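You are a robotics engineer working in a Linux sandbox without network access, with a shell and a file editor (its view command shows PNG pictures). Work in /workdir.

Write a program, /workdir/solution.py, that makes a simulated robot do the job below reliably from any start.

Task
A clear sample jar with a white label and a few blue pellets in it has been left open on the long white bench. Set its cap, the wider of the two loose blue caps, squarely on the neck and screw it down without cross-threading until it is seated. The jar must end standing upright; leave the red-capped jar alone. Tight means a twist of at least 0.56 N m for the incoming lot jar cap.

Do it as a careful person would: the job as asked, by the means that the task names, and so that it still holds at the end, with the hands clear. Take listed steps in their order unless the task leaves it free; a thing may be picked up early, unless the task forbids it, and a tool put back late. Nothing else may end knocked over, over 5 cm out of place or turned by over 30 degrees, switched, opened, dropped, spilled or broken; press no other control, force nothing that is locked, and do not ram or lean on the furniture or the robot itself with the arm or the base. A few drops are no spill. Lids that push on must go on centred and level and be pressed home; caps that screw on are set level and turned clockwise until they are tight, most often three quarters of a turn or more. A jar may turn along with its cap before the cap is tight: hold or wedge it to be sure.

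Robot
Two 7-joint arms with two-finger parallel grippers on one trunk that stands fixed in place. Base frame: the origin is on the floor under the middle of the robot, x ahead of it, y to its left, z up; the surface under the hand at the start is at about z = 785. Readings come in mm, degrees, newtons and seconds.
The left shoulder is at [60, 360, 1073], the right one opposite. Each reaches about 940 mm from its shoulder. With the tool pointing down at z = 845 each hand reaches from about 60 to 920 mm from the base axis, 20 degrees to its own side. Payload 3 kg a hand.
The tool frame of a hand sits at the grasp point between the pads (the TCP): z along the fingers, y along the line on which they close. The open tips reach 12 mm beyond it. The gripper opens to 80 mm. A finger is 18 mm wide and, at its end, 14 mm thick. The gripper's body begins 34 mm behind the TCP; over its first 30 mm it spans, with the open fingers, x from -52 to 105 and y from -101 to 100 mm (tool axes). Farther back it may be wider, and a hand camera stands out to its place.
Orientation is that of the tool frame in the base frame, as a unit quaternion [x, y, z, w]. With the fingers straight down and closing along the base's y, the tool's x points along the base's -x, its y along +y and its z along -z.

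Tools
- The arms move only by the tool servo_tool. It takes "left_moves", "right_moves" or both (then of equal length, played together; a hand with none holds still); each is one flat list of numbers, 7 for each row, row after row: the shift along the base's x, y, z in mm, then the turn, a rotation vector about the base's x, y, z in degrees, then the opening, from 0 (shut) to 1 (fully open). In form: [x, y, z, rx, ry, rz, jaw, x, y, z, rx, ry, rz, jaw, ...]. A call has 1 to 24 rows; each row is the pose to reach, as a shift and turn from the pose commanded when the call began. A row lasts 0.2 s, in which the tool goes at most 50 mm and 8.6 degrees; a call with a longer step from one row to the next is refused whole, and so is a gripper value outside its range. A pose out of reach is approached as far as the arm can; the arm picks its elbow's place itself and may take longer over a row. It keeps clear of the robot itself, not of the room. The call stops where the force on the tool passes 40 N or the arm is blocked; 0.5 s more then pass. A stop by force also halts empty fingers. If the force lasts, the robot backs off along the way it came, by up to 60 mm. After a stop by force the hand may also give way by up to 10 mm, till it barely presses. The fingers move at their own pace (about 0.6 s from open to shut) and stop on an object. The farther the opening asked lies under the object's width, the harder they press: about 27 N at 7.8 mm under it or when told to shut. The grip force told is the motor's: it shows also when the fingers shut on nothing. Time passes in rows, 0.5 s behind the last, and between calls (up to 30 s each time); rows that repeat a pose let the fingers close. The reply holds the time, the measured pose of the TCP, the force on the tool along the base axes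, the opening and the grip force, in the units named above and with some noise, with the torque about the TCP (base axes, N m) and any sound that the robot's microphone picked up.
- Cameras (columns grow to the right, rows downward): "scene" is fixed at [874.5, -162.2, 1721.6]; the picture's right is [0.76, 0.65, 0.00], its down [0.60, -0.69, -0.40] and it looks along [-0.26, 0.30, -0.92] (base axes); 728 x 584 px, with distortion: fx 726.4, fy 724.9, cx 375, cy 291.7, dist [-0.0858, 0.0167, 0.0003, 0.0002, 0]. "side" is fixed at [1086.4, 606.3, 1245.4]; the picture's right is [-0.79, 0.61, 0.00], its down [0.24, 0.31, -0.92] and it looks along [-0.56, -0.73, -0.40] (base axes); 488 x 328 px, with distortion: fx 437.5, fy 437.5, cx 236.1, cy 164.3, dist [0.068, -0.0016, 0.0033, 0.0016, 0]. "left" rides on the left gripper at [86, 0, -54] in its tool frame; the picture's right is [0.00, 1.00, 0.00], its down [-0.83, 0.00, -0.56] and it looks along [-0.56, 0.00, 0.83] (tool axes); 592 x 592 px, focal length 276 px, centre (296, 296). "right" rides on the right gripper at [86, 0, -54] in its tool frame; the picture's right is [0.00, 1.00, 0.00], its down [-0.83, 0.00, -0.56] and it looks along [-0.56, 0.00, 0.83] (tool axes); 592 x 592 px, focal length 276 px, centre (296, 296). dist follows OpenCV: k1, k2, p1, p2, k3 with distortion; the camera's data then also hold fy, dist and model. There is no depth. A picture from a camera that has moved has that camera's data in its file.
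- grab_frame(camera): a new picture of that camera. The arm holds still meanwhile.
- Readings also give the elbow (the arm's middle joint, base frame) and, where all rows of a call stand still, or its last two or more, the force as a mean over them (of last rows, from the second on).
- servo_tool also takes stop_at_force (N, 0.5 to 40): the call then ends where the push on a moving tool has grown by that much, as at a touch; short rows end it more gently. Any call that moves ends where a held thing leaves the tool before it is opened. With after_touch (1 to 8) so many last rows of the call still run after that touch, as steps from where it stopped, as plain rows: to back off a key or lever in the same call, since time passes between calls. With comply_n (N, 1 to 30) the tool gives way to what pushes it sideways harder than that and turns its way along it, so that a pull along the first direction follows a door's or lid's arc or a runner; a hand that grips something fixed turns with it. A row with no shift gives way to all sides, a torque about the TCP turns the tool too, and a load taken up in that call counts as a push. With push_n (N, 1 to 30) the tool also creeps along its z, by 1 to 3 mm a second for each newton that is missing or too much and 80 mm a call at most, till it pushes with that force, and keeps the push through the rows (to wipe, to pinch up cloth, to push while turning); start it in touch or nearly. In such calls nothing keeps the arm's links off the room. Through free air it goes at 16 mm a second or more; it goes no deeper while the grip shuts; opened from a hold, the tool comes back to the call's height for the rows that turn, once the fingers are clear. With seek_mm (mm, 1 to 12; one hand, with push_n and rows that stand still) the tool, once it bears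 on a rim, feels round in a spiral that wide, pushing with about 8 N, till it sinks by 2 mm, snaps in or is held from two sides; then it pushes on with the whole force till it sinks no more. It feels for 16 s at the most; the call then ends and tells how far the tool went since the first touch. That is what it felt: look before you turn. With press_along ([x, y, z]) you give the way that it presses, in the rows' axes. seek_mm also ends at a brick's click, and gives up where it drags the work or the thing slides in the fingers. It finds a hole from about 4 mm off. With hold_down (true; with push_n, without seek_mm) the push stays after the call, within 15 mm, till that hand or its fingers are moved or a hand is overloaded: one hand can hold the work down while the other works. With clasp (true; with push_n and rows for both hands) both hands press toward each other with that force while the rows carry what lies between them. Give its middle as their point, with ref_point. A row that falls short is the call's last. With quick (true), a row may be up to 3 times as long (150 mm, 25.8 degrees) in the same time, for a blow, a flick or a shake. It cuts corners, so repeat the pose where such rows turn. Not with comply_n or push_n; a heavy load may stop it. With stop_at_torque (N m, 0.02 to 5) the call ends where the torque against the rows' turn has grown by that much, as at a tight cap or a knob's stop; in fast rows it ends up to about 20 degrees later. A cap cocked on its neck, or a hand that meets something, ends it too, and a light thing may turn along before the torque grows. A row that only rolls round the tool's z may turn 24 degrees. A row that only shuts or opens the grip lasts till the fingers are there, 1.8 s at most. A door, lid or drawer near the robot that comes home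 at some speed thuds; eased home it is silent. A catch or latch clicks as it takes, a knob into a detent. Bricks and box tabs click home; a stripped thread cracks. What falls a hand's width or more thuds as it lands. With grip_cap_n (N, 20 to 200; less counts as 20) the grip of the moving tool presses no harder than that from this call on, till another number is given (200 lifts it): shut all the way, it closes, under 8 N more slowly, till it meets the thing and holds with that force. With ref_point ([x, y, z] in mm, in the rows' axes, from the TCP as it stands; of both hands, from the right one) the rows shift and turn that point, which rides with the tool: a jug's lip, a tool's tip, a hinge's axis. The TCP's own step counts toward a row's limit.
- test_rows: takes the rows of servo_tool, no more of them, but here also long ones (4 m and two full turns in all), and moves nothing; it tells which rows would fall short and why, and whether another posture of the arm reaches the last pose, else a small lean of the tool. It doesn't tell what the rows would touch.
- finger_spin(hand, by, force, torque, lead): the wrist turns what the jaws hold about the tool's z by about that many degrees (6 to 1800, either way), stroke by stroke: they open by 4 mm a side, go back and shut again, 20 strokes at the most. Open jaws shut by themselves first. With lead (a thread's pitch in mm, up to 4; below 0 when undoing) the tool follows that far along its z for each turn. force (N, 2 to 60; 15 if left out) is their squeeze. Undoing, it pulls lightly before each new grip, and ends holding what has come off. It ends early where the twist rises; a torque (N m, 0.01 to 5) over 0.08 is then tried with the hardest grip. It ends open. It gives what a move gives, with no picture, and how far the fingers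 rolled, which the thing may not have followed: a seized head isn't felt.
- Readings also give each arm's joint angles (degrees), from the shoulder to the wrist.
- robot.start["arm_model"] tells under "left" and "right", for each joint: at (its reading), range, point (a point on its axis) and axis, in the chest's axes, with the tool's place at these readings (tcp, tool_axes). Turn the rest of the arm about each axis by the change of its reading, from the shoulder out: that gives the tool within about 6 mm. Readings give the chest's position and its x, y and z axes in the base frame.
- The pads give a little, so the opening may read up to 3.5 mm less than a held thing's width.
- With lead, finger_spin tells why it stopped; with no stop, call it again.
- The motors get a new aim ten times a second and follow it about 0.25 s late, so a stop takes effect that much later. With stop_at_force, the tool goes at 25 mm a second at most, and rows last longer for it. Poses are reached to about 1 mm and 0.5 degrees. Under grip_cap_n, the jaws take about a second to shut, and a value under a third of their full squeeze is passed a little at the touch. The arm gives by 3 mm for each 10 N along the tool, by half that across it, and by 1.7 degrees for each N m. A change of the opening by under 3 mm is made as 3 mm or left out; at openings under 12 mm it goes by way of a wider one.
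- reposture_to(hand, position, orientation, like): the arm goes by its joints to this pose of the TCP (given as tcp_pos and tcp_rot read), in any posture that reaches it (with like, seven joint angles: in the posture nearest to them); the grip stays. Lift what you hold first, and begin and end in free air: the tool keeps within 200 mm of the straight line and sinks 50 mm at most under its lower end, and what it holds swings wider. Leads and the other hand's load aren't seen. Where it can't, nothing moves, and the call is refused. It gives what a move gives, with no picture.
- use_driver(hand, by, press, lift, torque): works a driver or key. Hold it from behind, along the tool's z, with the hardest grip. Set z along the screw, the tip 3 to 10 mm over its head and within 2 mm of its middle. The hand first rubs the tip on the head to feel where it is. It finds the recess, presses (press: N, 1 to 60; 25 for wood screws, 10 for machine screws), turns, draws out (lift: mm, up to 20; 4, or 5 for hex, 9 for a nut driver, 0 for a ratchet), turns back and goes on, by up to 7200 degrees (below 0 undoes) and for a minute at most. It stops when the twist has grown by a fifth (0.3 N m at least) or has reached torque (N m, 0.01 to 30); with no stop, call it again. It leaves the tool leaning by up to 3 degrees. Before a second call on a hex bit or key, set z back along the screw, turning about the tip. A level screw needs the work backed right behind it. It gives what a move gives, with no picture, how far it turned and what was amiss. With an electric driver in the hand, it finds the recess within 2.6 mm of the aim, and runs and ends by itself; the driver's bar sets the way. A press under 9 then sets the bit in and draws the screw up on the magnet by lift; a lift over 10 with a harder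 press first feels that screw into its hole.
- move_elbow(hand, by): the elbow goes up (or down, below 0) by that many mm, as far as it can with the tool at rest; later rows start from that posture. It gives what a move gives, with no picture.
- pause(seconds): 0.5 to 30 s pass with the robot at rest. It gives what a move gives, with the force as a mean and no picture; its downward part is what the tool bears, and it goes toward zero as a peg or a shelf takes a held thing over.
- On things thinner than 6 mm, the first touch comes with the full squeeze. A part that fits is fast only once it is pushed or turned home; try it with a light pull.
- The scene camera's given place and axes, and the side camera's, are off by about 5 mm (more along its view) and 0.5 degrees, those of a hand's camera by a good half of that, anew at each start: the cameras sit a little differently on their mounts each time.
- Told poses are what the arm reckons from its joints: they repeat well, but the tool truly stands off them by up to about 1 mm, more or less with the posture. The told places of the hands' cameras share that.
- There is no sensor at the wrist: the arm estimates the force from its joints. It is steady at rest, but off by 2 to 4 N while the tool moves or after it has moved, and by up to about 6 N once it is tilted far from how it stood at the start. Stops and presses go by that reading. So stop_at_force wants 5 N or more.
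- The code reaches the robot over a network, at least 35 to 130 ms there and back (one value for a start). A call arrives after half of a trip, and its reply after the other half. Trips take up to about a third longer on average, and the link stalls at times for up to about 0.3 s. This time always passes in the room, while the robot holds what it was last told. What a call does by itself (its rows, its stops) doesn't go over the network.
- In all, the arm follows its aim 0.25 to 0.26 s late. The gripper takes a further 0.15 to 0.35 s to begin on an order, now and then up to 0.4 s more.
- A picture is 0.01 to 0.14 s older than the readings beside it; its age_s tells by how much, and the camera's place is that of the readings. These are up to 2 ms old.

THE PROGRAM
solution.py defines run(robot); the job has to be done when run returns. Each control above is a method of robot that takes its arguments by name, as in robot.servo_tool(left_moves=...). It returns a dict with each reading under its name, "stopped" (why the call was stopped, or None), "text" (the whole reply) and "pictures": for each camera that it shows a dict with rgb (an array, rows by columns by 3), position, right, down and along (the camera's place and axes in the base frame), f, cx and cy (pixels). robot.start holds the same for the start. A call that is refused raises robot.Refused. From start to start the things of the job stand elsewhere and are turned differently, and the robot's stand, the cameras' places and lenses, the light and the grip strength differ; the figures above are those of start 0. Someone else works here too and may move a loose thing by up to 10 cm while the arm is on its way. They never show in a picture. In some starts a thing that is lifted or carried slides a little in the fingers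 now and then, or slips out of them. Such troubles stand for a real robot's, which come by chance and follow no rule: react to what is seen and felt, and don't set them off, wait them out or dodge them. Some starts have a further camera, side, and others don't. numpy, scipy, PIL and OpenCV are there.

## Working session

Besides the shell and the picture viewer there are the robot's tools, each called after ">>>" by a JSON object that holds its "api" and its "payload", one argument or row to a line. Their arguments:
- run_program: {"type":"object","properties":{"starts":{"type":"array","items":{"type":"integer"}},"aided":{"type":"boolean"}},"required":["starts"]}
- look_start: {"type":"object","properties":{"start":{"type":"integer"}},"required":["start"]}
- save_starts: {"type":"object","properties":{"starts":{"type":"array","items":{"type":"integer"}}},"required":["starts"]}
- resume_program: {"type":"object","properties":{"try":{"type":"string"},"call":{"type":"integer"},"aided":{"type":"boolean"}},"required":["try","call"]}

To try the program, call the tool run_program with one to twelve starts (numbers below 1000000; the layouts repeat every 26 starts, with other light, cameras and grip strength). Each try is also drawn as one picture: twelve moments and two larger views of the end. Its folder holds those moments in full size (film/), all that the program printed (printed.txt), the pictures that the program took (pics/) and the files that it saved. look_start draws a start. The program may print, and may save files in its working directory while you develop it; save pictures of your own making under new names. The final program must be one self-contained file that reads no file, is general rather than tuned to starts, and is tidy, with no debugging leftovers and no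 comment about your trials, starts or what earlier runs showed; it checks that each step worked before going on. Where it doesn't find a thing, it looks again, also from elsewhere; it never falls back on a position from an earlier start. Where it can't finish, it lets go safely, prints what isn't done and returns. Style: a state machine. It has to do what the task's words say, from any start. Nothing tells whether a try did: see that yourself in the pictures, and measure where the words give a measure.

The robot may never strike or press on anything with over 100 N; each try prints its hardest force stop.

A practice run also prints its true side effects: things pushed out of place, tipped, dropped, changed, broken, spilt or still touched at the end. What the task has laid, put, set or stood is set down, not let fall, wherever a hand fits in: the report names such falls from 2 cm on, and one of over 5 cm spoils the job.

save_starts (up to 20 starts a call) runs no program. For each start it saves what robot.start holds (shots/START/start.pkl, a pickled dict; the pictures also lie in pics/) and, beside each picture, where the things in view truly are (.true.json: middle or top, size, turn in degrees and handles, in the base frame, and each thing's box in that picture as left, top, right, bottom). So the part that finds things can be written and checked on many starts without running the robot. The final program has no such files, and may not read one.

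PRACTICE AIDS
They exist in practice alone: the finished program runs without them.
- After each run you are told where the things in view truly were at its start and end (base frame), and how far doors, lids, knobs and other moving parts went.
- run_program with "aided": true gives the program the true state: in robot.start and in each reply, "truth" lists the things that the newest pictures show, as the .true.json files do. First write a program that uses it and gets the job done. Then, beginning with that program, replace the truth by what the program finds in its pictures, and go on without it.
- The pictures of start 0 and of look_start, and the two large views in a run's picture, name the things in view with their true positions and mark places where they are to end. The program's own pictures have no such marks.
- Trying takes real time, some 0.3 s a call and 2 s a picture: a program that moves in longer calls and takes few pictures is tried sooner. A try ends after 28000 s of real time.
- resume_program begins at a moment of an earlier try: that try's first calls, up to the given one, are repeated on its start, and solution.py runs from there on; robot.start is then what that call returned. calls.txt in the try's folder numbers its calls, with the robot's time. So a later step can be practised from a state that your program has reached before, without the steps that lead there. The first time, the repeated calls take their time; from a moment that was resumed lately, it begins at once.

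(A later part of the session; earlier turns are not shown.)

>>> {"api": "run_program", "payload": {
  "starts": [200,201,202,203,204,205,206,207,208,209,210,211]
}}

```text
start 200: the program ran to its end; ended at 155 s after 141 calls; force stops 0; side effects: none; picture: runs/030_start200/film.png
truly, at the start (base frame, mm): incoming lot jar middle [841.0, 102.0, 827.0], turned -112.0 degrees; incoming lot jar cap middle [780.0, -50.0, 792.0], turned -90.0 degrees
truly, at the end (base frame, mm): incoming lot jar middle [841.0, 101.0, 827.0], turned -121.0 degrees; incoming lot jar cap middle [841.0, 101.0, 866.0], turned -11.0 degrees; test block middle [1025.0, 250.0, 791.0], turned 60.0 degrees; test block middle [1025.0, 190.0, 791.0], turned 78.0 degrees; test block middle [1025.0, 130.0, 791.0], turned 96.0 degrees; retain jar cap middle [895.0, -385.0, 856.0], turned -90.0 degrees; test bar middle [950.0, 556.0, 831.0], turned -90.0 degrees; retain jar middle [895.0, -385.0, 822.0], turned -90.0 degrees; test plaque middle [1110.0, 230.0, 787.0], turned -75.0 degrees; gauge top drawer middle [807.0, 20.0, 666.0], slid to 0.0 (shut 0.0, open 410.0); test plaque middle [1110.0, 150.0, 787.0], turned -75.0 degrees; test bar middle [950.0, 590.0, 831.0], turned -90.0 degrees; hardness tester middle [1133.0, 405.0, 935.0], turned -90.0 degrees; sample cup middle [1070.0, 40.0, 821.0], turned -90.0 degrees; plain bar rack middle [950.0, 590.0, 800.0], turned -90.0 degrees; gloss meter button middle [980.0, -70.0, 859.0], slid to -0.0 (shut 0.0, open 4.0)
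truly, parts that move: hardness tester power switch turns from 0 (shut) to 24 (open) degrees: -0 at the start, -0 to -0 on the way, -0 at the end; hardness tester knob slides from 0 (shut) to 28 (open) mm: -0 at the start, -0 to -0 on the way, -0 at the end; gauge top drawer slides from 0 (shut) to 410 (open) mm: 0 at the start, 0 to 0 on the way, 0 at the end; gloss meter button slides from 0 (shut) to 4 (open) mm: -0 at the start, -0 to -0 on the way, -0 at the end; colour meter power switch turns from 0 (shut) to 24 (open) degrees: -0 at the start, -0 to -0 on the way, -0 at the end; colour meter start button slides from 0 (shut) to 4 (open) mm: -0 at the start, -0 to -0 on the way, -0 at the end; colour meter calibrate button slides from 0 (shut) to 4 (open) mm: -0 at the start, -0 to -0 on the way, -0 at the end
Done: the cap is tight and the jar stands upright in its place.

start 201: the program ran to its end; ended at 146 s after 125 calls; force stops 0; side effects: none; picture: runs/030_start201/film.png
truly, at the start (base frame, mm): incoming lot jar middle [796.0, 74.0, 827.0], turned 55.0 degrees; retain jar cap middle [845.0, -485.0, 856.0], turned -90.0 degrees; incoming lot jar cap middle [730.0, -150.0, 792.0], turned -90.0 degrees; test bar middle [900.0, 456.0, 831.0], turned -90.0 degrees; hardness tester power switch middle [1030.0, 259.0, 974.0], turned to -0.0 degrees (shut 0.0, open 24.0); retain jar middle [845.0, -485.0, 822.0], turned -90.0 degrees; test bar middle [900.0, 490.0, 831.0], turned -90.0 degrees
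truly, at the end (base frame, mm): incoming lot jar middle [797.0, 74.0, 827.0], turned 28.0 degrees; incoming lot jar cap middle [797.0, 74.0, 866.0], turned -23.0 degrees; test bar middle [900.0, 456.0, 831.0], turned -90.0 degrees; test block middle [975.0, 150.0, 791.0], turned 60.0 degrees; hardness tester power switch middle [1030.0, 259.0, 974.0], turned to -0.0 degrees (shut 0.0, open 24.0); test block middle [975.0, 90.0, 791.0], turned 78.0 degrees; test bar middle [900.0, 490.0, 831.0], turned -90.0 degrees; hardness tester knob middle [1050.0, 320.0, 966.0], slid to -0.0 (shut 0.0, open 28.0); plain bar rack middle [900.0, 490.0, 800.0], turned -90.0 degrees; retain jar cap middle [845.0, -485.0, 856.0], turned -90.0 degrees; test bar middle [900.0, 524.0, 831.0], turned -90.0 degrees; test block middle [975.0, 30.0, 791.0], turned 96.0 degrees; retain jar middle [845.0, -485.0, 822.0], turned -90.0 degrees; hardness tester middle [1083.0, 305.0, 935.0], turned -90.0 degrees; test plaque middle [1060.0, 130.0, 787.0], turned -75.0 degrees; gloss meter button middle [930.0, -170.0, 859.0], slid to -0.0 (shut 0.0, open 4.0)
truly, parts that move: hardness tester power switch turns from 0 (shut) to 24 (open) degrees: -0 at the start, -0 to -0 on the way, -0 at the end; hardness tester knob slides from 0 (shut) to 28 (open) mm: -0 at the start, -0 to -0 on the way, -0 at the end; thickness gauge power switch turns from 0 (shut) to 24 (open) degrees: -0 at the start, -0 to -0 on the way, -0 at the end; gauge top drawer slides from 0 (shut) to 410 (open) mm: 0 at the start, 0 to 0 on the way, 0 at the end; gloss meter button slides from 0 (shut) to 4 (open) mm: -0 at the start, -0 to -0 on the way, -0 at the end; colour meter power switch turns from 0 (shut) to 24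 (open) degrees: -0 at the start, -0 to -0 on the way, -0 at the end; colour meter start button slides from 0 (shut) to 4 (open) mm: -0 at the start, -0 to -0 on the way, -0 at the end; colour meter calibrate button slides from 0 (shut) to 4 (open) mm: -0 at the start, -0 to -0 on the way, -0 at the end
Done: the cap is tight and the jar stands upright in its place.

start 202: the program ran to its end; ended at 138 s after 111 calls; force stops 0; side effects: none; picture: runs/030_start202/film.png
truly, at the start (base frame, mm): incoming lot jar middle [832.0, -60.0, 827.0], turned 84.0 degrees; incoming lot jar cap middle [780.0, -150.0, 792.0], turned -90.0 degrees
truly, at the end (base frame, mm): incoming lot jar middle [833.0, -57.0, 827.0], turned 75.0 degrees; incoming lot jar cap middle [833.0, -57.0, 866.0], turned -1.0 degrees; test block middle [1025.0, 90.0, 791.0], turned 78.0 degrees; test block middle [1025.0, 150.0, 791.0], turned 60.0 degrees; test block middle [1025.0, 30.0, 791.0], turned 96.0 degrees; gauge top drawer middle [807.0, -80.0, 666.0], slid to 0.0 (shut 0.0, open 410.0); gloss meter button middle [980.0, -170.0, 859.0], slid to -0.0 (shut 0.0, open 4.0); sample cup middle [1070.0, -60.0, 821.0], turned -90.0 degrees; test plaque middle [1110.0, 130.0, 787.0], turned -75.0 degrees; gloss meter middle [980.0, -170.0, 820.0], turned -90.0 degrees; test plaque middle [1110.0, 50.0, 787.0], turned -75.0 degrees; retain jar cap middle [895.0, -485.0, 856.0], turned -90.0 degrees; retain jar middle [895.0, -485.0, 822.0], turned -90.0 degrees; hardness tester middle [1133.0, 305.0, 935.0], turned -90.0 degrees; colour meter power switch middle [1005.0, -283.0, 829.0], turned to -0.0 degrees (shut 0.0, open 24.0); white reference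 tile middle [1080.0, -170.0, 789.0], turned -90.0 degrees
truly, parts that move: gauge top drawer slides from 0 (shut) to 410 (open) mm: 0 at the start, 0 to 0 on the way, 0 at the end; gloss meter button slides from 0 (shut) to 4 (open) mm: -0 at the start, -0 to -0 on the way, -0 at the end; hardness tester power switch turns from 0 (shut) to 24 (open) degrees: -0 at the start, -0 to -0 on the way, -0 at the end; hardness tester knob slides from 0 (shut) to 28 (open) mm: -0 at the start, -0 to -0 on the way, -0 at the end; gauge third drawer slides from 0 (shut) to 410 (open) mm: 0 at the start, 0 to 0 on the way, 0 at the end; colour meter power switch turns from 0 (shut) to 24 (open) degrees: -0 at the start, -0 to -0 on the way, -0 at the end; colour meter start button slides from 0 (shut) to 4 (open) mm: -0 at the start, -0 to -0 on the way, -0 at the end; colour meter calibrate button slides from 0 (shut) to 4 (open) mm: -0 at the start, -0 to -0 on the way, -0 at the end
Done: the cap is tight and the jar stands upright in its place.

start 203: the program ran to its end; ended at 142 s after 115 calls; force stops 0; side effects: none; picture: runs/030_start203/film.png
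truly, at the start (base frame, mm): incoming lot jar middle [808.0, 42.0, 827.0], turned -158.0 degrees; incoming lot jar cap middle [730.0, -150.0, 792.0], turned -90.0 degrees; retain jar cap middle [845.0, -485.0, 856.0], turned -90.0 degrees; gloss meter button middle [930.0, -170.0, 859.0], slid to -0.0 (shut 0.0, open 4.0)
truly, at the end (base frame, mm): incoming lot jar middle [810.0, 39.0, 827.0], turned 177.0 degrees; incoming lot jar cap middle [810.0, 39.0, 866.0], turned -17.0 degrees; test block middle [975.0, 150.0, 791.0], turned 60.0 degrees; test block middle [975.0, 90.0, 791.0], turned 78.0 degrees; test bar middle [900.0, 456.0, 831.0], turned -90.0 degrees; test block middle [975.0, 30.0, 791.0], turned 96.0 degrees; retain jar cap middle [845.0, -485.0, 856.0], turned -90.0 degrees; test bar middle [900.0, 490.0, 831.0], turned -90.0 degrees; test plaque middle [1060.0, 130.0, 787.0], turned -75.0 degrees; plain bar rack middle [900.0, 490.0, 800.0], turned -90.0 degrees; hardness tester middle [1083.0, 305.0, 935.0], turned -90.0 degrees; retain jar middle [845.0, -485.0, 822.0], turned -90.0 degrees; test bar middle [900.0, 524.0, 831.0], turned -90.0 degrees; gloss meter button middle [930.0, -170.0, 859.0], slid to -0.0 (shut 0.0, open 4.0); test plaque middle [1060.0, 50.0, 787.0], turned -75.0 degrees; colour meter power switch middle [955.0, -283.0, 829.0], turned to -0.0 degrees (shut 0.0, open 24.0)
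truly, parts that move: gloss meter button slides from 0 (shut) to 4 (open) mm: -0 at the start, -0 to -0 on the way, -0 at the end; hardness tester power switch turns from 0 (shut) to 24 (open) degrees: -0 at the start, -0 to -0 on the way, -0 at the end; hardness tester knob slides from 0 (shut) to 28 (open) mm: -0 at the start, -0 to -0 on the way, -0 at the end; gauge top drawer slides from 0 (shut) to 410 (open) mm: 0 at the start, 0 to 0 on the way, 0 at the end; thickness gauge power switch turns from 0 (shut) to 24 (open) degrees: -0 at the start, -0 to -0 on the way, -0 at the end; colour meter power switch turns from 0 (shut) to 24 (open) degrees: -0 at the start, -0 to -0 on the way, -0 at the end; gauge third drawer slides from 0 (shut) to 410 (open) mm: 0 at the start, 0 to 0 on the way, 0 at the end; colour meter start button slides from 0 (shut) to 4 (open) mm: -0 at the start, -0 to -0 on the way, -0 at the end
Done: the cap is tight and the jar stands upright in its place.

start 204: the program ran to its end; ended at 163 s after 150 calls; force stops 0; side effects: none; picture: runs/030_start204/film.png
truly, at the start (base frame, mm): incoming lot jar middle [920.0, 107.0, 827.0], turned -50.0 degrees; incoming lot jar cap middle [830.0, -100.0, 792.0], turned -90.0 degrees
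truly, at the end (base frame, mm): incoming lot jar middle [921.0, 105.0, 827.0], turned -58.0 degrees; incoming lot jar cap middle [921.0, 105.0, 866.0], turned 25.0 degrees; test block middle [1075.0, 200.0, 791.0], turned 60.0 degrees; test block middle [1075.0, 140.0, 791.0], turned 78.0 degrees; test block middle [1075.0, 80.0, 791.0], turned 96.0 degrees; test bar middle [1000.0, 506.0, 831.0], turned -90.0 degrees; gauge top drawer middle [857.0, -30.0, 666.0], slid to 0.0 (shut 0.0, open 410.0); retain jar cap middle [945.0, -435.0, 856.0], turned -90.0 degrees; test bar middle [1000.0, 540.0, 831.0], turned -90.0 degrees; test plaque middle [1160.0, 180.0, 787.0], turned -75.0 degrees; plain bar rack middle [1000.0, 540.0, 800.0], turned -90.0 degrees; retain jar middle [945.0, -435.0, 822.0], turned -90.0 degrees; test plaque middle [1160.0, 100.0, 787.0], turned -75.0 degrees; test bar middle [1000.0, 574.0, 831.0], turned -90.0 degrees; hardness tester middle [1183.0, 355.0, 935.0], turned -90.0 degrees; sample cup middle [1120.0, -10.0, 821.0], turned -90.0 degrees
truly, parts that move: hardness tester power switch turns from 0 (shut) to 24 (open) degrees: -0 at the start, -0 to -0 on the way, -0 at the end; gauge top drawer slides from 0 (shut) to 410 (open) mm: 0 at the start, 0 to 0 on the way, 0 at the end; hardness tester knob slides from 0 (shut) to 28 (open) mm: -0 at the start, -0 to -0 on the way, -0 at the end; gloss meter button slides from 0 (shut) to 4 (open) mm: -0 at the start, -0 to -0 on the way, -0 at the end; colour meter power switch turns from 0 (shut) to 24 (open) degrees: -0 at the start, -0 to -0 on the way, -0 at the end; colour meter start button slides from 0 (shut) to 4 (open) mm: -0 at the start, -0 to -0 on the way, -0 at the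 end; colour meter calibrate button slides from 0 (shut) to 4 (open) mm: -0 at the start, -0 to -0 on the way, -0 at the end
Done: the cap is tight and the jar stands upright in its place.

start 205: the program ran to its end; ended at 135 s after 108 calls; force stops 0; side effects: none; picture: runs/030_start205/film.png
truly, at the start (base frame, mm): incoming lot jar middle [823.0, 27.0, 827.0], turned 92.0 degrees; incoming lot jar cap middle [730.0, -100.0, 792.0], turned -90.0 degrees; retain jar cap middle [845.0, -435.0, 856.0], turned -90.0 degrees; gloss meter button middle [930.0, -120.0, 859.0], slid to -0.0 (shut 0.0, open 4.0); retain jar middle [845.0, -435.0, 822.0], turned -90.0 degrees; gloss meter middle [930.0, -120.0, 820.0], turned -90.0 degrees; colour meter power switch middle [955.0, -233.0, 829.0], turned to -0.0 degrees (shut 0.0, open 24.0); colour meter start button middle [956.0, -376.0, 830.0], slid to -0.0 (shut 0.0, open 4.0); colour meter calibrate button middle [1000.0, -405.0, 899.0], slid to -0.0 (shut 0.0, open 4.0)
truly, at the end (base frame, mm): incoming lot jar middle [824.0, 27.0, 827.0], turned 82.0 degrees; incoming lot jar cap middle [824.0, 27.0, 866.0], turned -6.0 degrees; test block middle [975.0, 200.0, 791.0], turned 60.0 degrees; test block middle [975.0, 140.0, 791.0], turned 78.0 degrees; test block middle [975.0, 80.0, 791.0], turned 96.0 degrees; retain jar cap middle [845.0, -435.0, 856.0], turned -90.0 degrees; test plaque middle [1060.0, 180.0, 787.0], turned -75.0 degrees; retain jar middle [845.0, -435.0, 822.0], turned -90.0 degrees; test plaque middle [1060.0, 100.0, 787.0], turned -75.0 degrees; sample cup middle [1020.0, -10.0, 821.0], turned -90.0 degrees; test bar middle [900.0, 506.0, 831.0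], turned -90.0 degrees; hardness tester middle [1083.0, 355.0, 935.0], turned -90.0 degrees; gloss meter button middle [930.0, -120.0, 859.0], slid to -0.0 (shut 0.0, open 4.0); gloss meter middle [930.0, -120.0, 820.0], turned -90.0 degrees; test bar middle [900.0, 540.0, 831.0], turned -90.0 degrees; colour meter power switch middle [955.0, -233.0, 829.0], turned to -0.0 degrees (shut 0.0, open 24.0)
truly, parts that move: gloss meter button slides from 0 (shut) to 4 (open) mm: -0 at the start, -0 to -0 on the way, -0 at the end; colour meter power switch turns from 0 (shut) to 24 (open) degrees: -0 at the start, -0 to -0 on the way, -0 at the end; colour meter start button slides from 0 (shut) to 4 (open) mm: -0 at the start, -0 to -0 on the way, -0 at the end; colour meter calibrate button slides from 0 (shut) to 4 (open) mm: -0 at the start, -0 to -0 on the way, -0 at the end; hardness tester power switch turns from 0 (shut) to 24 (open) degrees: -0 at the start, -0 to -0 on the way, -0 at the end; hardness tester knob slides from 0 (shut) to 28 (open) mm: -0 at the start, -0 to -0 on the way, -0 at the end; gauge top drawer slides from 0 (shut) to 410 (open) mm: 0 at the start, 0 to 0 on the way, 0 at the end
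Done: the cap is tight and the jar stands upright in its place.

start 206: the program ran to its end; ended at 196 s after 162 calls; force stops 0; side effects: none; picture: runs/030_start206/film.png
truly, at the start (base frame, mm): incoming lot jar middle [760.0, 102.0, 827.0], turned 42.0 degrees; incoming lot jar cap middle [730.0, -100.0, 792.0], turned -90.0 degrees; hardness tester power switch middle [1030.0, 309.0, 974.0], turned to -0.0 degrees (shut 0.0, open 24.0); gloss meter button middle [930.0, -120.0, 859.0], slid to -0.0 (shut 0.0, open 4.0); test bar middle [900.0, 506.0, 831.0], turned -90.0 degrees; retain jar cap middle [845.0, -435.0, 856.0], turned -90.0 degrees; hardness tester knob middle [1050.0, 370.0, 966.0], slid to -0.0 (shut 0.0, open 28.0)
truly, at the end (base frame, mm): incoming lot jar middle [761.0, 99.0, 827.0], turned 31.0 degrees; incoming lot jar cap middle [761.0, 99.0, 866.0], turned 2.0 degrees; retain jar cap middle [845.0, -435.0, 856.0], turned -90.0 degrees; test block middle [975.0, 200.0, 791.0], turned 60.0 degrees; test bar middle [900.0, 506.0, 831.0], turned -90.0 degrees; retain jar middle [845.0, -435.0, 822.0], turned -90.0 degrees; test block middle [975.0, 140.0, 791.0], turned 78.0 degrees; test bar middle [900.0, 540.0, 831.0], turned -90.0 degrees; test block middle [975.0, 80.0, 791.0], turned 96.0 degrees; plain bar rack middle [900.0, 540.0, 800.0], turned -90.0 degrees; test bar middle [900.0, 574.0, 831.0], turned -90.0 degrees; colour meter power switch middle [955.0, -233.0, 829.0], turned to -0.0 degrees (shut 0.0, open 24.0); colour meter start button middle [956.0, -376.0, 830.0], slid to -0.0 (shut 0.0, open 4.0); gloss meter button middle [930.0, -120.0, 859.0], slid to -0.0 (shut 0.0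, open 4.0); test plaque middle [1060.0, 180.0, 787.0], turned -75.0 degrees; moulded cap middle [880.0, -500.0, 794.0], turned -90.0 degrees
truly, parts that move: hardness tester power switch turns from 0 (shut) to 24 (open) degrees: -0 at the start, -0 to -0 on the way, -0 at the end; gloss meter button slides from 0 (shut) to 4 (open) mm: -0 at the start, -0 to -0 on the way, -0 at the end; hardness tester knob slides from 0 (shut) to 28 (open) mm: -0 at the start, -0 to -0 on the way, -0 at the end; gauge top drawer slides from 0 (shut) to 410 (open) mm: 0 at the start, 0 to 0 on the way, 0 at the end; colour meter power switch turns from 0 (shut) to 24 (open) degrees: -0 at the start, -0 to -0 on the way, -0 at the end; colour meter start button slides from 0 (shut) to 4 (open) mm: -0 at the start, -0 to -0 on the way, -0 at the end; colour meter calibrate button slides from 0 (shut) to 4 (open) mm: -0 at the start, -0 to -0 on the way, -0 at the end
SET_CAP: the cap has slid in the fingers
Done: the cap is tight and the jar stands upright in its place.

start 207: the program ran to its end; ended at 136 s after 108 calls; force stops 0; side effects: none; picture: runs/030_start207/film.png
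truly, at the start (base frame, mm): incoming lot jar middle [806.0, 148.0, 827.0], turned -118.0 degrees; incoming lot jar cap middle [780.0, -100.0, 792.0], turned -90.0 degrees
truly, at the end (base frame, mm): incoming lot jar middle [806.0, 148.0, 827.0], turned -127.0 degrees; incoming lot jar cap middle [806.0, 148.0, 866.0], turned -3.0 degrees; test block middle [1025.0, 200.0, 791.0], turned 60.0 degrees; plain bar rack middle [950.0, 540.0, 800.0], turned -90.0 degrees; retain jar cap middle [895.0, -435.0, 856.0], turned -90.0 degrees; test block middle [1025.0, 140.0, 791.0], turned 78.0 degrees; retain jar middle [895.0, -435.0, 822.0], turned -90.0 degrees; test block middle [1025.0, 80.0, 791.0], turned 96.0 degrees; hardness tester middle [1133.0, 355.0, 935.0], turned -90.0 degrees; test plaque middle [1110.0, 180.0, 787.0], turned -75.0 degrees; moulded cap middle [930.0, -500.0, 794.0], turned -90.0 degrees; colour meter power switch middle [1005.0, -233.0, 829.0], turned to -0.0 degrees (shut 0.0, open 24.0); gloss meter button middle [980.0, -120.0, 859.0], slid to -0.0 (shut 0.0, open 4.0); colour meter start button middle [1006.0, -376.0, 830.0], slid to -0.0 (shut 0.0, open 4.0); test plaque middle [1110.0, 100.0, 787.0], turned -75.0 degrees; gauge top drawer middle [807.0, -30.0, 666.0], slid to 0.0 (shut 0.0, open 410.0)
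truly, parts that move: hardness tester power switch turns from 0 (shut) to 24 (open) degrees: -0 at the start, -0 to -0 on the way, -0 at the end; hardness tester knob slides from 0 (shut) to 28 (open) mm: -0 at the start, -0 to -0 on the way, -0 at the end; thickness gauge power switch turns from 0 (shut) to 24 (open) degrees: -0 at the start, -0 to -0 on the way, -0 at the end; specimen drawer slides from 0 (shut) to 410 (open) mm: 0 at the start, 0 to 0 on the way, 0 at the end; gauge plunger slides from 0 (shut) to 40 (open) mm: 39.9 at the start, 39.9 to 39.9 on the way, 39.9 at the end; gauge top drawer slides from 0 (shut) to 410 (open) mm: 0 at the start, 0 to 0 on the way, 0 at the end; gloss meter button slides from 0 (shut) to 4 (open) mm: -0 at the start, -0 to -0 on the way, -0 at the end; colour meter power switch turns from 0 (shut) to 24 (open) degrees: -0 at the start, -0 to -0 on the way, -0 at the end
Done: the cap is tight and the jar stands upright in its place.

start 208: the program ran to its end; ended at 137 s after 109 calls; force stops 0; side effects: none; picture: runs/030_start208/film.png
truly, at the start (base frame, mm): incoming lot jar middle [877.0, 130.0, 827.0], turned -132.0 degrees; incoming lot jar cap middle [780.0, -100.0, 792.0], turned -90.0 degrees
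truly, at the end (base frame, mm): incoming lot jar middle [878.0, 133.0, 827.0], turned -135.0 degrees; incoming lot jar cap middle [878.0, 133.0, 866.0], turned 4.0 degrees; hardness tester power switch middle [1080.0, 309.0, 974.0], turned to -0.0 degrees (shut 0.0, open 24.0); test block middle [1025.0, 200.0, 791.0], turned 60.0 degrees; test bar middle [950.0, 506.0, 831.0], turned -90.0 degrees; hardness tester knob middle [1100.0, 370.0, 966.0], slid to -0.0 (shut 0.0, open 28.0); test block middle [1025.0, 140.0, 791.0], turned 78.0 degrees; test bar middle [950.0, 540.0, 831.0], turned -90.0 degrees; plain bar rack middle [950.0, 540.0, 800.0], turned -90.0 degrees; hardness tester middle [1133.0, 355.0, 935.0], turned -90.0 degrees; test bar middle [950.0, 574.0, 831.0], turned -90.0 degrees; test block middle [1025.0, 80.0, 791.0], turned 96.0 degrees; test plaque middle [1110.0, 180.0, 787.0], turned -75.0 degrees; retain jar cap middle [895.0, -435.0, 856.0], turned -90.0 degrees; retain jar middle [895.0, -435.0, 822.0], turned -90.0 degrees; test plaque middle [1110.0, 100.0, 787.0], turned -75.0 degrees
truly, parts that move: hardness tester power switch turns from 0 (shut) to 24 (open) degrees: -0 at the start, -0 to -0 on the way, -0 at the end; hardness tester knob slides from 0 (shut) to 28 (open) mm: -0 at the start, -0 to -0 on the way, -0 at the end; gauge top drawer slides from 0 (shut) to 410 (open) mm: 0 at the start, 0 to 0 on the way, 0 at the end; thickness gauge power switch turns from 0 (shut) to 24 (open) degrees: -0 at the start, -0 to -0 on the way, -0 at the end; gloss meter button slides from 0 (shut) to 4 (open) mm: -0 at the start, -0 to -0 on the way, -0 at the end; colour meter power switch turns from 0 (shut) to 24 (open) degrees: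 -0 at the start, -0 to -0 on the way, -0 at the end; colour meter start button slides from 0 (shut) to 4 (open) mm: -0 at the start, -0 to -0 on the way, -0 at the end; colour meter calibrate button slides from 0 (shut) to 4 (open) mm: -0 at the start, -0 to -0 on the way, -0 at the end
Done: the cap is tight and the jar stands upright in its place.

start 209: the program ran to its end; ended at 141 s after 126 calls; force stops 0; side effects: none; picture: runs/030_start209/film.png
truly, at the start (base frame, mm): incoming lot jar middle [902.0, 94.0, 827.0], turned -41.0 degrees; incoming lot jar cap middle [830.0, -100.0, 792.0], turned -90.0 degrees
truly, at the end (base frame, mm): incoming lot jar middle [902.0, 94.0, 827.0], turned -53.0 degrees; incoming lot jar cap middle [902.0, 94.0, 866.0], turned 5.0 degrees; test block middle [1075.0, 200.0, 791.0], turned 60.0 degrees; test block middle [1075.0, 140.0, 791.0], turned 78.0 degrees; hardness tester power switch middle [1130.0, 309.0, 974.0], turned to -0.0 degrees (shut 0.0, open 24.0); test block middle [1075.0, 80.0, 791.0], turned 96.0 degrees; hardness tester knob middle [1150.0, 370.0, 966.0], slid to -0.0 (shut 0.0, open 28.0); retain jar cap middle [945.0, -435.0, 856.0], turned -90.0 degrees; test plaque middle [1160.0, 180.0, 787.0], turned -75.0 degrees; gauge top drawer middle [857.0, -30.0, 666.0], slid to 0.0 (shut 0.0, open 410.0); hardness tester middle [1183.0, 355.0, 935.0], turned -90.0 degrees; retain jar middle [945.0, -435.0, 822.0], turned -90.0 degrees; test plaque middle [1160.0, 100.0, 787.0], turned -75.0 degrees; sample cup middle [1120.0, -10.0, 821.0], turned -90.0 degrees; gloss meter button middle [1030.0, -120.0, 859.0], slid to -0.0 (shut 0.0, open 4.0); gloss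 meter middle [1030.0, -120.0, 820.0], turned -90.0 degrees
truly, parts that move: hardness tester power switch turns from 0 (shut) to 24 (open) degrees: -0 at the start, -0 to -0 on the way, -0 at the end; hardness tester knob slides from 0 (shut) to 28 (open) mm: -0 at the start, -0 to -0 on the way, -0 at the end; gauge top drawer slides from 0 (shut) to 410 (open) mm: 0 at the start, 0 to 0 on the way, 0 at the end; gloss meter button slides from 0 (shut) to 4 (open) mm: -0 at the start, -0 to -0 on the way, -0 at the end; colour meter power switch turns from 0 (shut) to 24 (open) degrees: -0 at the start, -0 to -0 on the way, -0 at the end; colour meter start button slides from 0 (shut) to 4 (open) mm: -0 at the start, -0 to -0 on the way, -0 at the end; gauge third drawer slides from 0 (shut) to 410 (open) mm: 0 at the start, 0 to 0 on the way, 0 at the end; colour meter calibrate button slides from 0 (shut) to 4 (open) mm: -0 at the start, -0 to -0 on the way, -0 at the end
Done: the cap is tight and the jar stands upright in its place.

start 210: the program ran to its end; ended at 138 s after 108 calls; force stops 0; side effects: none; picture: runs/030_start210/film.png
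truly, at the start (base frame, mm): incoming lot jar middle [785.0, 131.0, 827.0], turned -176.0 degrees
truly, at the end (base frame, mm): incoming lot jar middle [786.0, 131.0, 827.0], turned 179.0 degrees; incoming lot jar cap middle [786.0, 131.0, 866.0], turned 0.0 degrees; test block middle [1025.0, 200.0, 791.0], turned 60.0 degrees; retain jar cap middle [895.0, -435.0, 856.0], turned -90.0 degrees; plain bar rack middle [950.0, 540.0, 800.0], turned -90.0 degrees; test block middle [1025.0, 140.0, 791.0], turned 78.0 degrees; retain jar middle [895.0, -435.0, 822.0], turned -90.0 degrees; test block middle [1025.0, 80.0, 791.0], turned 96.0 degrees; hardness tester middle [1133.0, 355.0, 935.0], turned -90.0 degrees; test plaque middle [1110.0, 180.0, 787.0], turned -75.0 degrees; moulded cap middle [930.0, -500.0, 794.0], turned -90.0 degrees; gauge top drawer middle [807.0, -30.0, 666.0], slid to 0.0 (shut 0.0, open 410.0); colour meter power switch middle [1005.0, -233.0, 829.0], turned to -0.0 degrees (shut 0.0, open 24.0); gloss meter button middle [980.0, -120.0, 859.0], slid to -0.0 (shut 0.0, open 4.0); colour meter start button middle [1006.0, -376.0, 830.0], slid to -0.0 (shut 0.0, open 4.0); gloss meter middle [980.0, -120.0, 820.0], turned -90.0 degrees
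truly, parts that move: hardness tester power switch turns from 0 (shut) to 24 (open) degrees: -0 at the start, -0 to -0 on the way, -0 at the end; hardness tester knob slides from 0 (shut) to 28 (open) mm: -0 at the start, -0 to -0 on the way, -0 at the end; gauge top drawer slides from 0 (shut) to 410 (open) mm: 0 at the start, 0 to 0 on the way, 0 at the end; specimen drawer slides from 0 (shut) to 410 (open) mm: 0 at the start, 0 to 0 on the way, 0 at the end; thickness gauge power switch turns from 0 (shut) to 24 (open) degrees: -0 at the start, -0 to -0 on the way, -0 at the end; gloss meter button slides from 0 (shut) to 4 (open) mm: -0 at the start, -0 to -0 on the way, -0 at the end; colour meter power switch turns from 0 (shut) to 24 (open) degrees: -0 at the start, -0 to -0 on the way, -0 at the end; colour meter start button slides from 0 (shut) to 4 (open) mm: -0 at the start, -0 to -0 on the way, -0 at the end
Done: the cap is tight and the jar stands upright in its place.

start 211: the program ran to its end; ended at 139 s after 119 calls; force stops 0; side effects: none; picture: runs/030_start211/film.png
truly, at the start (base frame, mm): incoming lot jar middle [747.0, 135.0, 827.0], turned -47.0 degrees; incoming lot jar cap middle [730.0, -100.0, 792.0], turned -90.0 degrees; retain jar cap middle [845.0, -435.0, 856.0], turned -90.0 degrees
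truly, at the end (base frame, mm): incoming lot jar middle [748.0, 132.0, 827.0], turned -58.0 degrees; incoming lot jar cap middle [748.0, 132.0, 866.0], turned -7.0 degrees; retain jar cap middle [845.0, -435.0, 856.0], turned -90.0 degrees; retain jar middle [845.0, -435.0, 822.0], turned -90.0 degrees; test block middle [975.0, 200.0, 791.0], turned 60.0 degrees; plain bar rack middle [900.0, 540.0, 800.0], turned -90.0 degrees; test block middle [975.0, 140.0, 791.0], turned 78.0 degrees; hardness tester knob middle [1050.0, 370.0, 966.0], slid to -0.0 (shut 0.0, open 28.0); test block middle [975.0, 80.0, 791.0], turned 96.0 degrees; colour meter power switch middle [955.0, -233.0, 829.0], turned to -0.0 degrees (shut 0.0, open 24.0); colour meter start button middle [956.0, -376.0, 830.0], slid to -0.0 (shut 0.0, open 4.0); gloss meter button middle [930.0, -120.0, 859.0], slid to -0.0 (shut 0.0, open 4.0); moulded cap middle [880.0, -500.0, 794.0], turned -90.0 degrees; hardness tester middle [1083.0, 355.0, 935.0], turned -90.0 degrees; gloss meter middle [930.0, -120.0, 820.0], turned -90.0 degrees; test plaque middle [1060.0, 180.0, 787.0], turned -75.0 degrees
truly, parts that move: hardness tester knob slides from 0 (shut) to 28 (open) mm: -0 at the start, -0 to -0 on the way, -0 at the end; gauge top drawer slides from 0 (shut) to 410 (open) mm: 0 at the start, 0 to 0 on the way, 0 at the end; thickness gauge power switch turns from 0 (shut) to 24 (open) degrees: -0 at the start, -0 to -0 on the way, -0 at the end; specimen drawer slides from 0 (shut) to 410 (open) mm: 0 at the start, 0 to 0 on the way, 0 at the end; gloss meter button slides from 0 (shut) to 4 (open) mm: -0 at the start, -0 to -0 on the way, -0 at the end; colour meter power switch turns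 from 0 (shut) to 24 (open) degrees: -0 at the start, -0 to -0 on the way, -0 at the end; colour meter start button slides from 0 (shut) to 4 (open) mm: -0 at the start, -0 to -0 on the way, -0 at the end; colour meter calibrate button slides from 0 (shut) to 4 (open) mm: -0 at the start, -0 to -0 on the way, -0 at the end
Done: the cap is tight and the jar stands upright in its place.
```

```bash
cd /workdir && wc -l dev/main.py && python dev/sum.py 030 | head -150
```

```text
856 dev/main.py
030_start200   grip 33.5 sets 4 rel None lvl 859.8 | 6 1 12 34 53 37 79 89 88 | 90 101 [ 95 104 105]
030_start201   grip 25.0 sets 2 rel None lvl 858.4 | 2 0 4 21 47 63 60 68 72 54 | 83 50 103 102 [111  96 100]
030_start202   grip 34.6 sets 1 rel None lvl 858.0 | 4 3 2 27 46 63 76 89 94 105 [102 105 109]
030_start203   grip 28.4 sets 1 rel None lvl 861.2 | 11 10 10 26 52 61 40 48 83 | 81 96 97 [ 89  99 104]
030_start204   grip 41.4 sets 4 rel None lvl 859.0 | 2 0 13 32 55 71 93 66 116 112 [114 119 105]
030_start205   grip 44.0 sets 1 rel None lvl 858.6 | 13 6 9 20 42 70 79 100 113 [ 99 145  96]
030_start206   grip 43.0 sets 1 rel None lvl 860.6 | 0 -1 19 48 57 45 82 91 97 103 [115  97  99] set_cap:'the cap has slid in the fingers')
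030_start207   grip 34.0 sets 1 rel None lvl 859.0 | 11 2 15 17 48 73 73 99 111 [121 114  99]
030_start208   grip 39.8 sets 1 rel None lvl 856.0 | 7 7 18 41 63 78 99 106 [111 104 105]
030_start209   grip 29.9 sets 1 rel None lvl 857.8 | 6 4 4 27 41 64 74 80 92 89 | 91 94 113 [104 118 117]
030_start210   grip 28.7 sets 1 rel None lvl 858.6 | -4 -4 1 18 41 68 79 93 97 [ 88 101 102]
030_start211   grip 40.8 sets 2 rel None lvl 859.6 | 2 3 8 36 59 70 77 70 83 86 103 [ 98 102 110]
```

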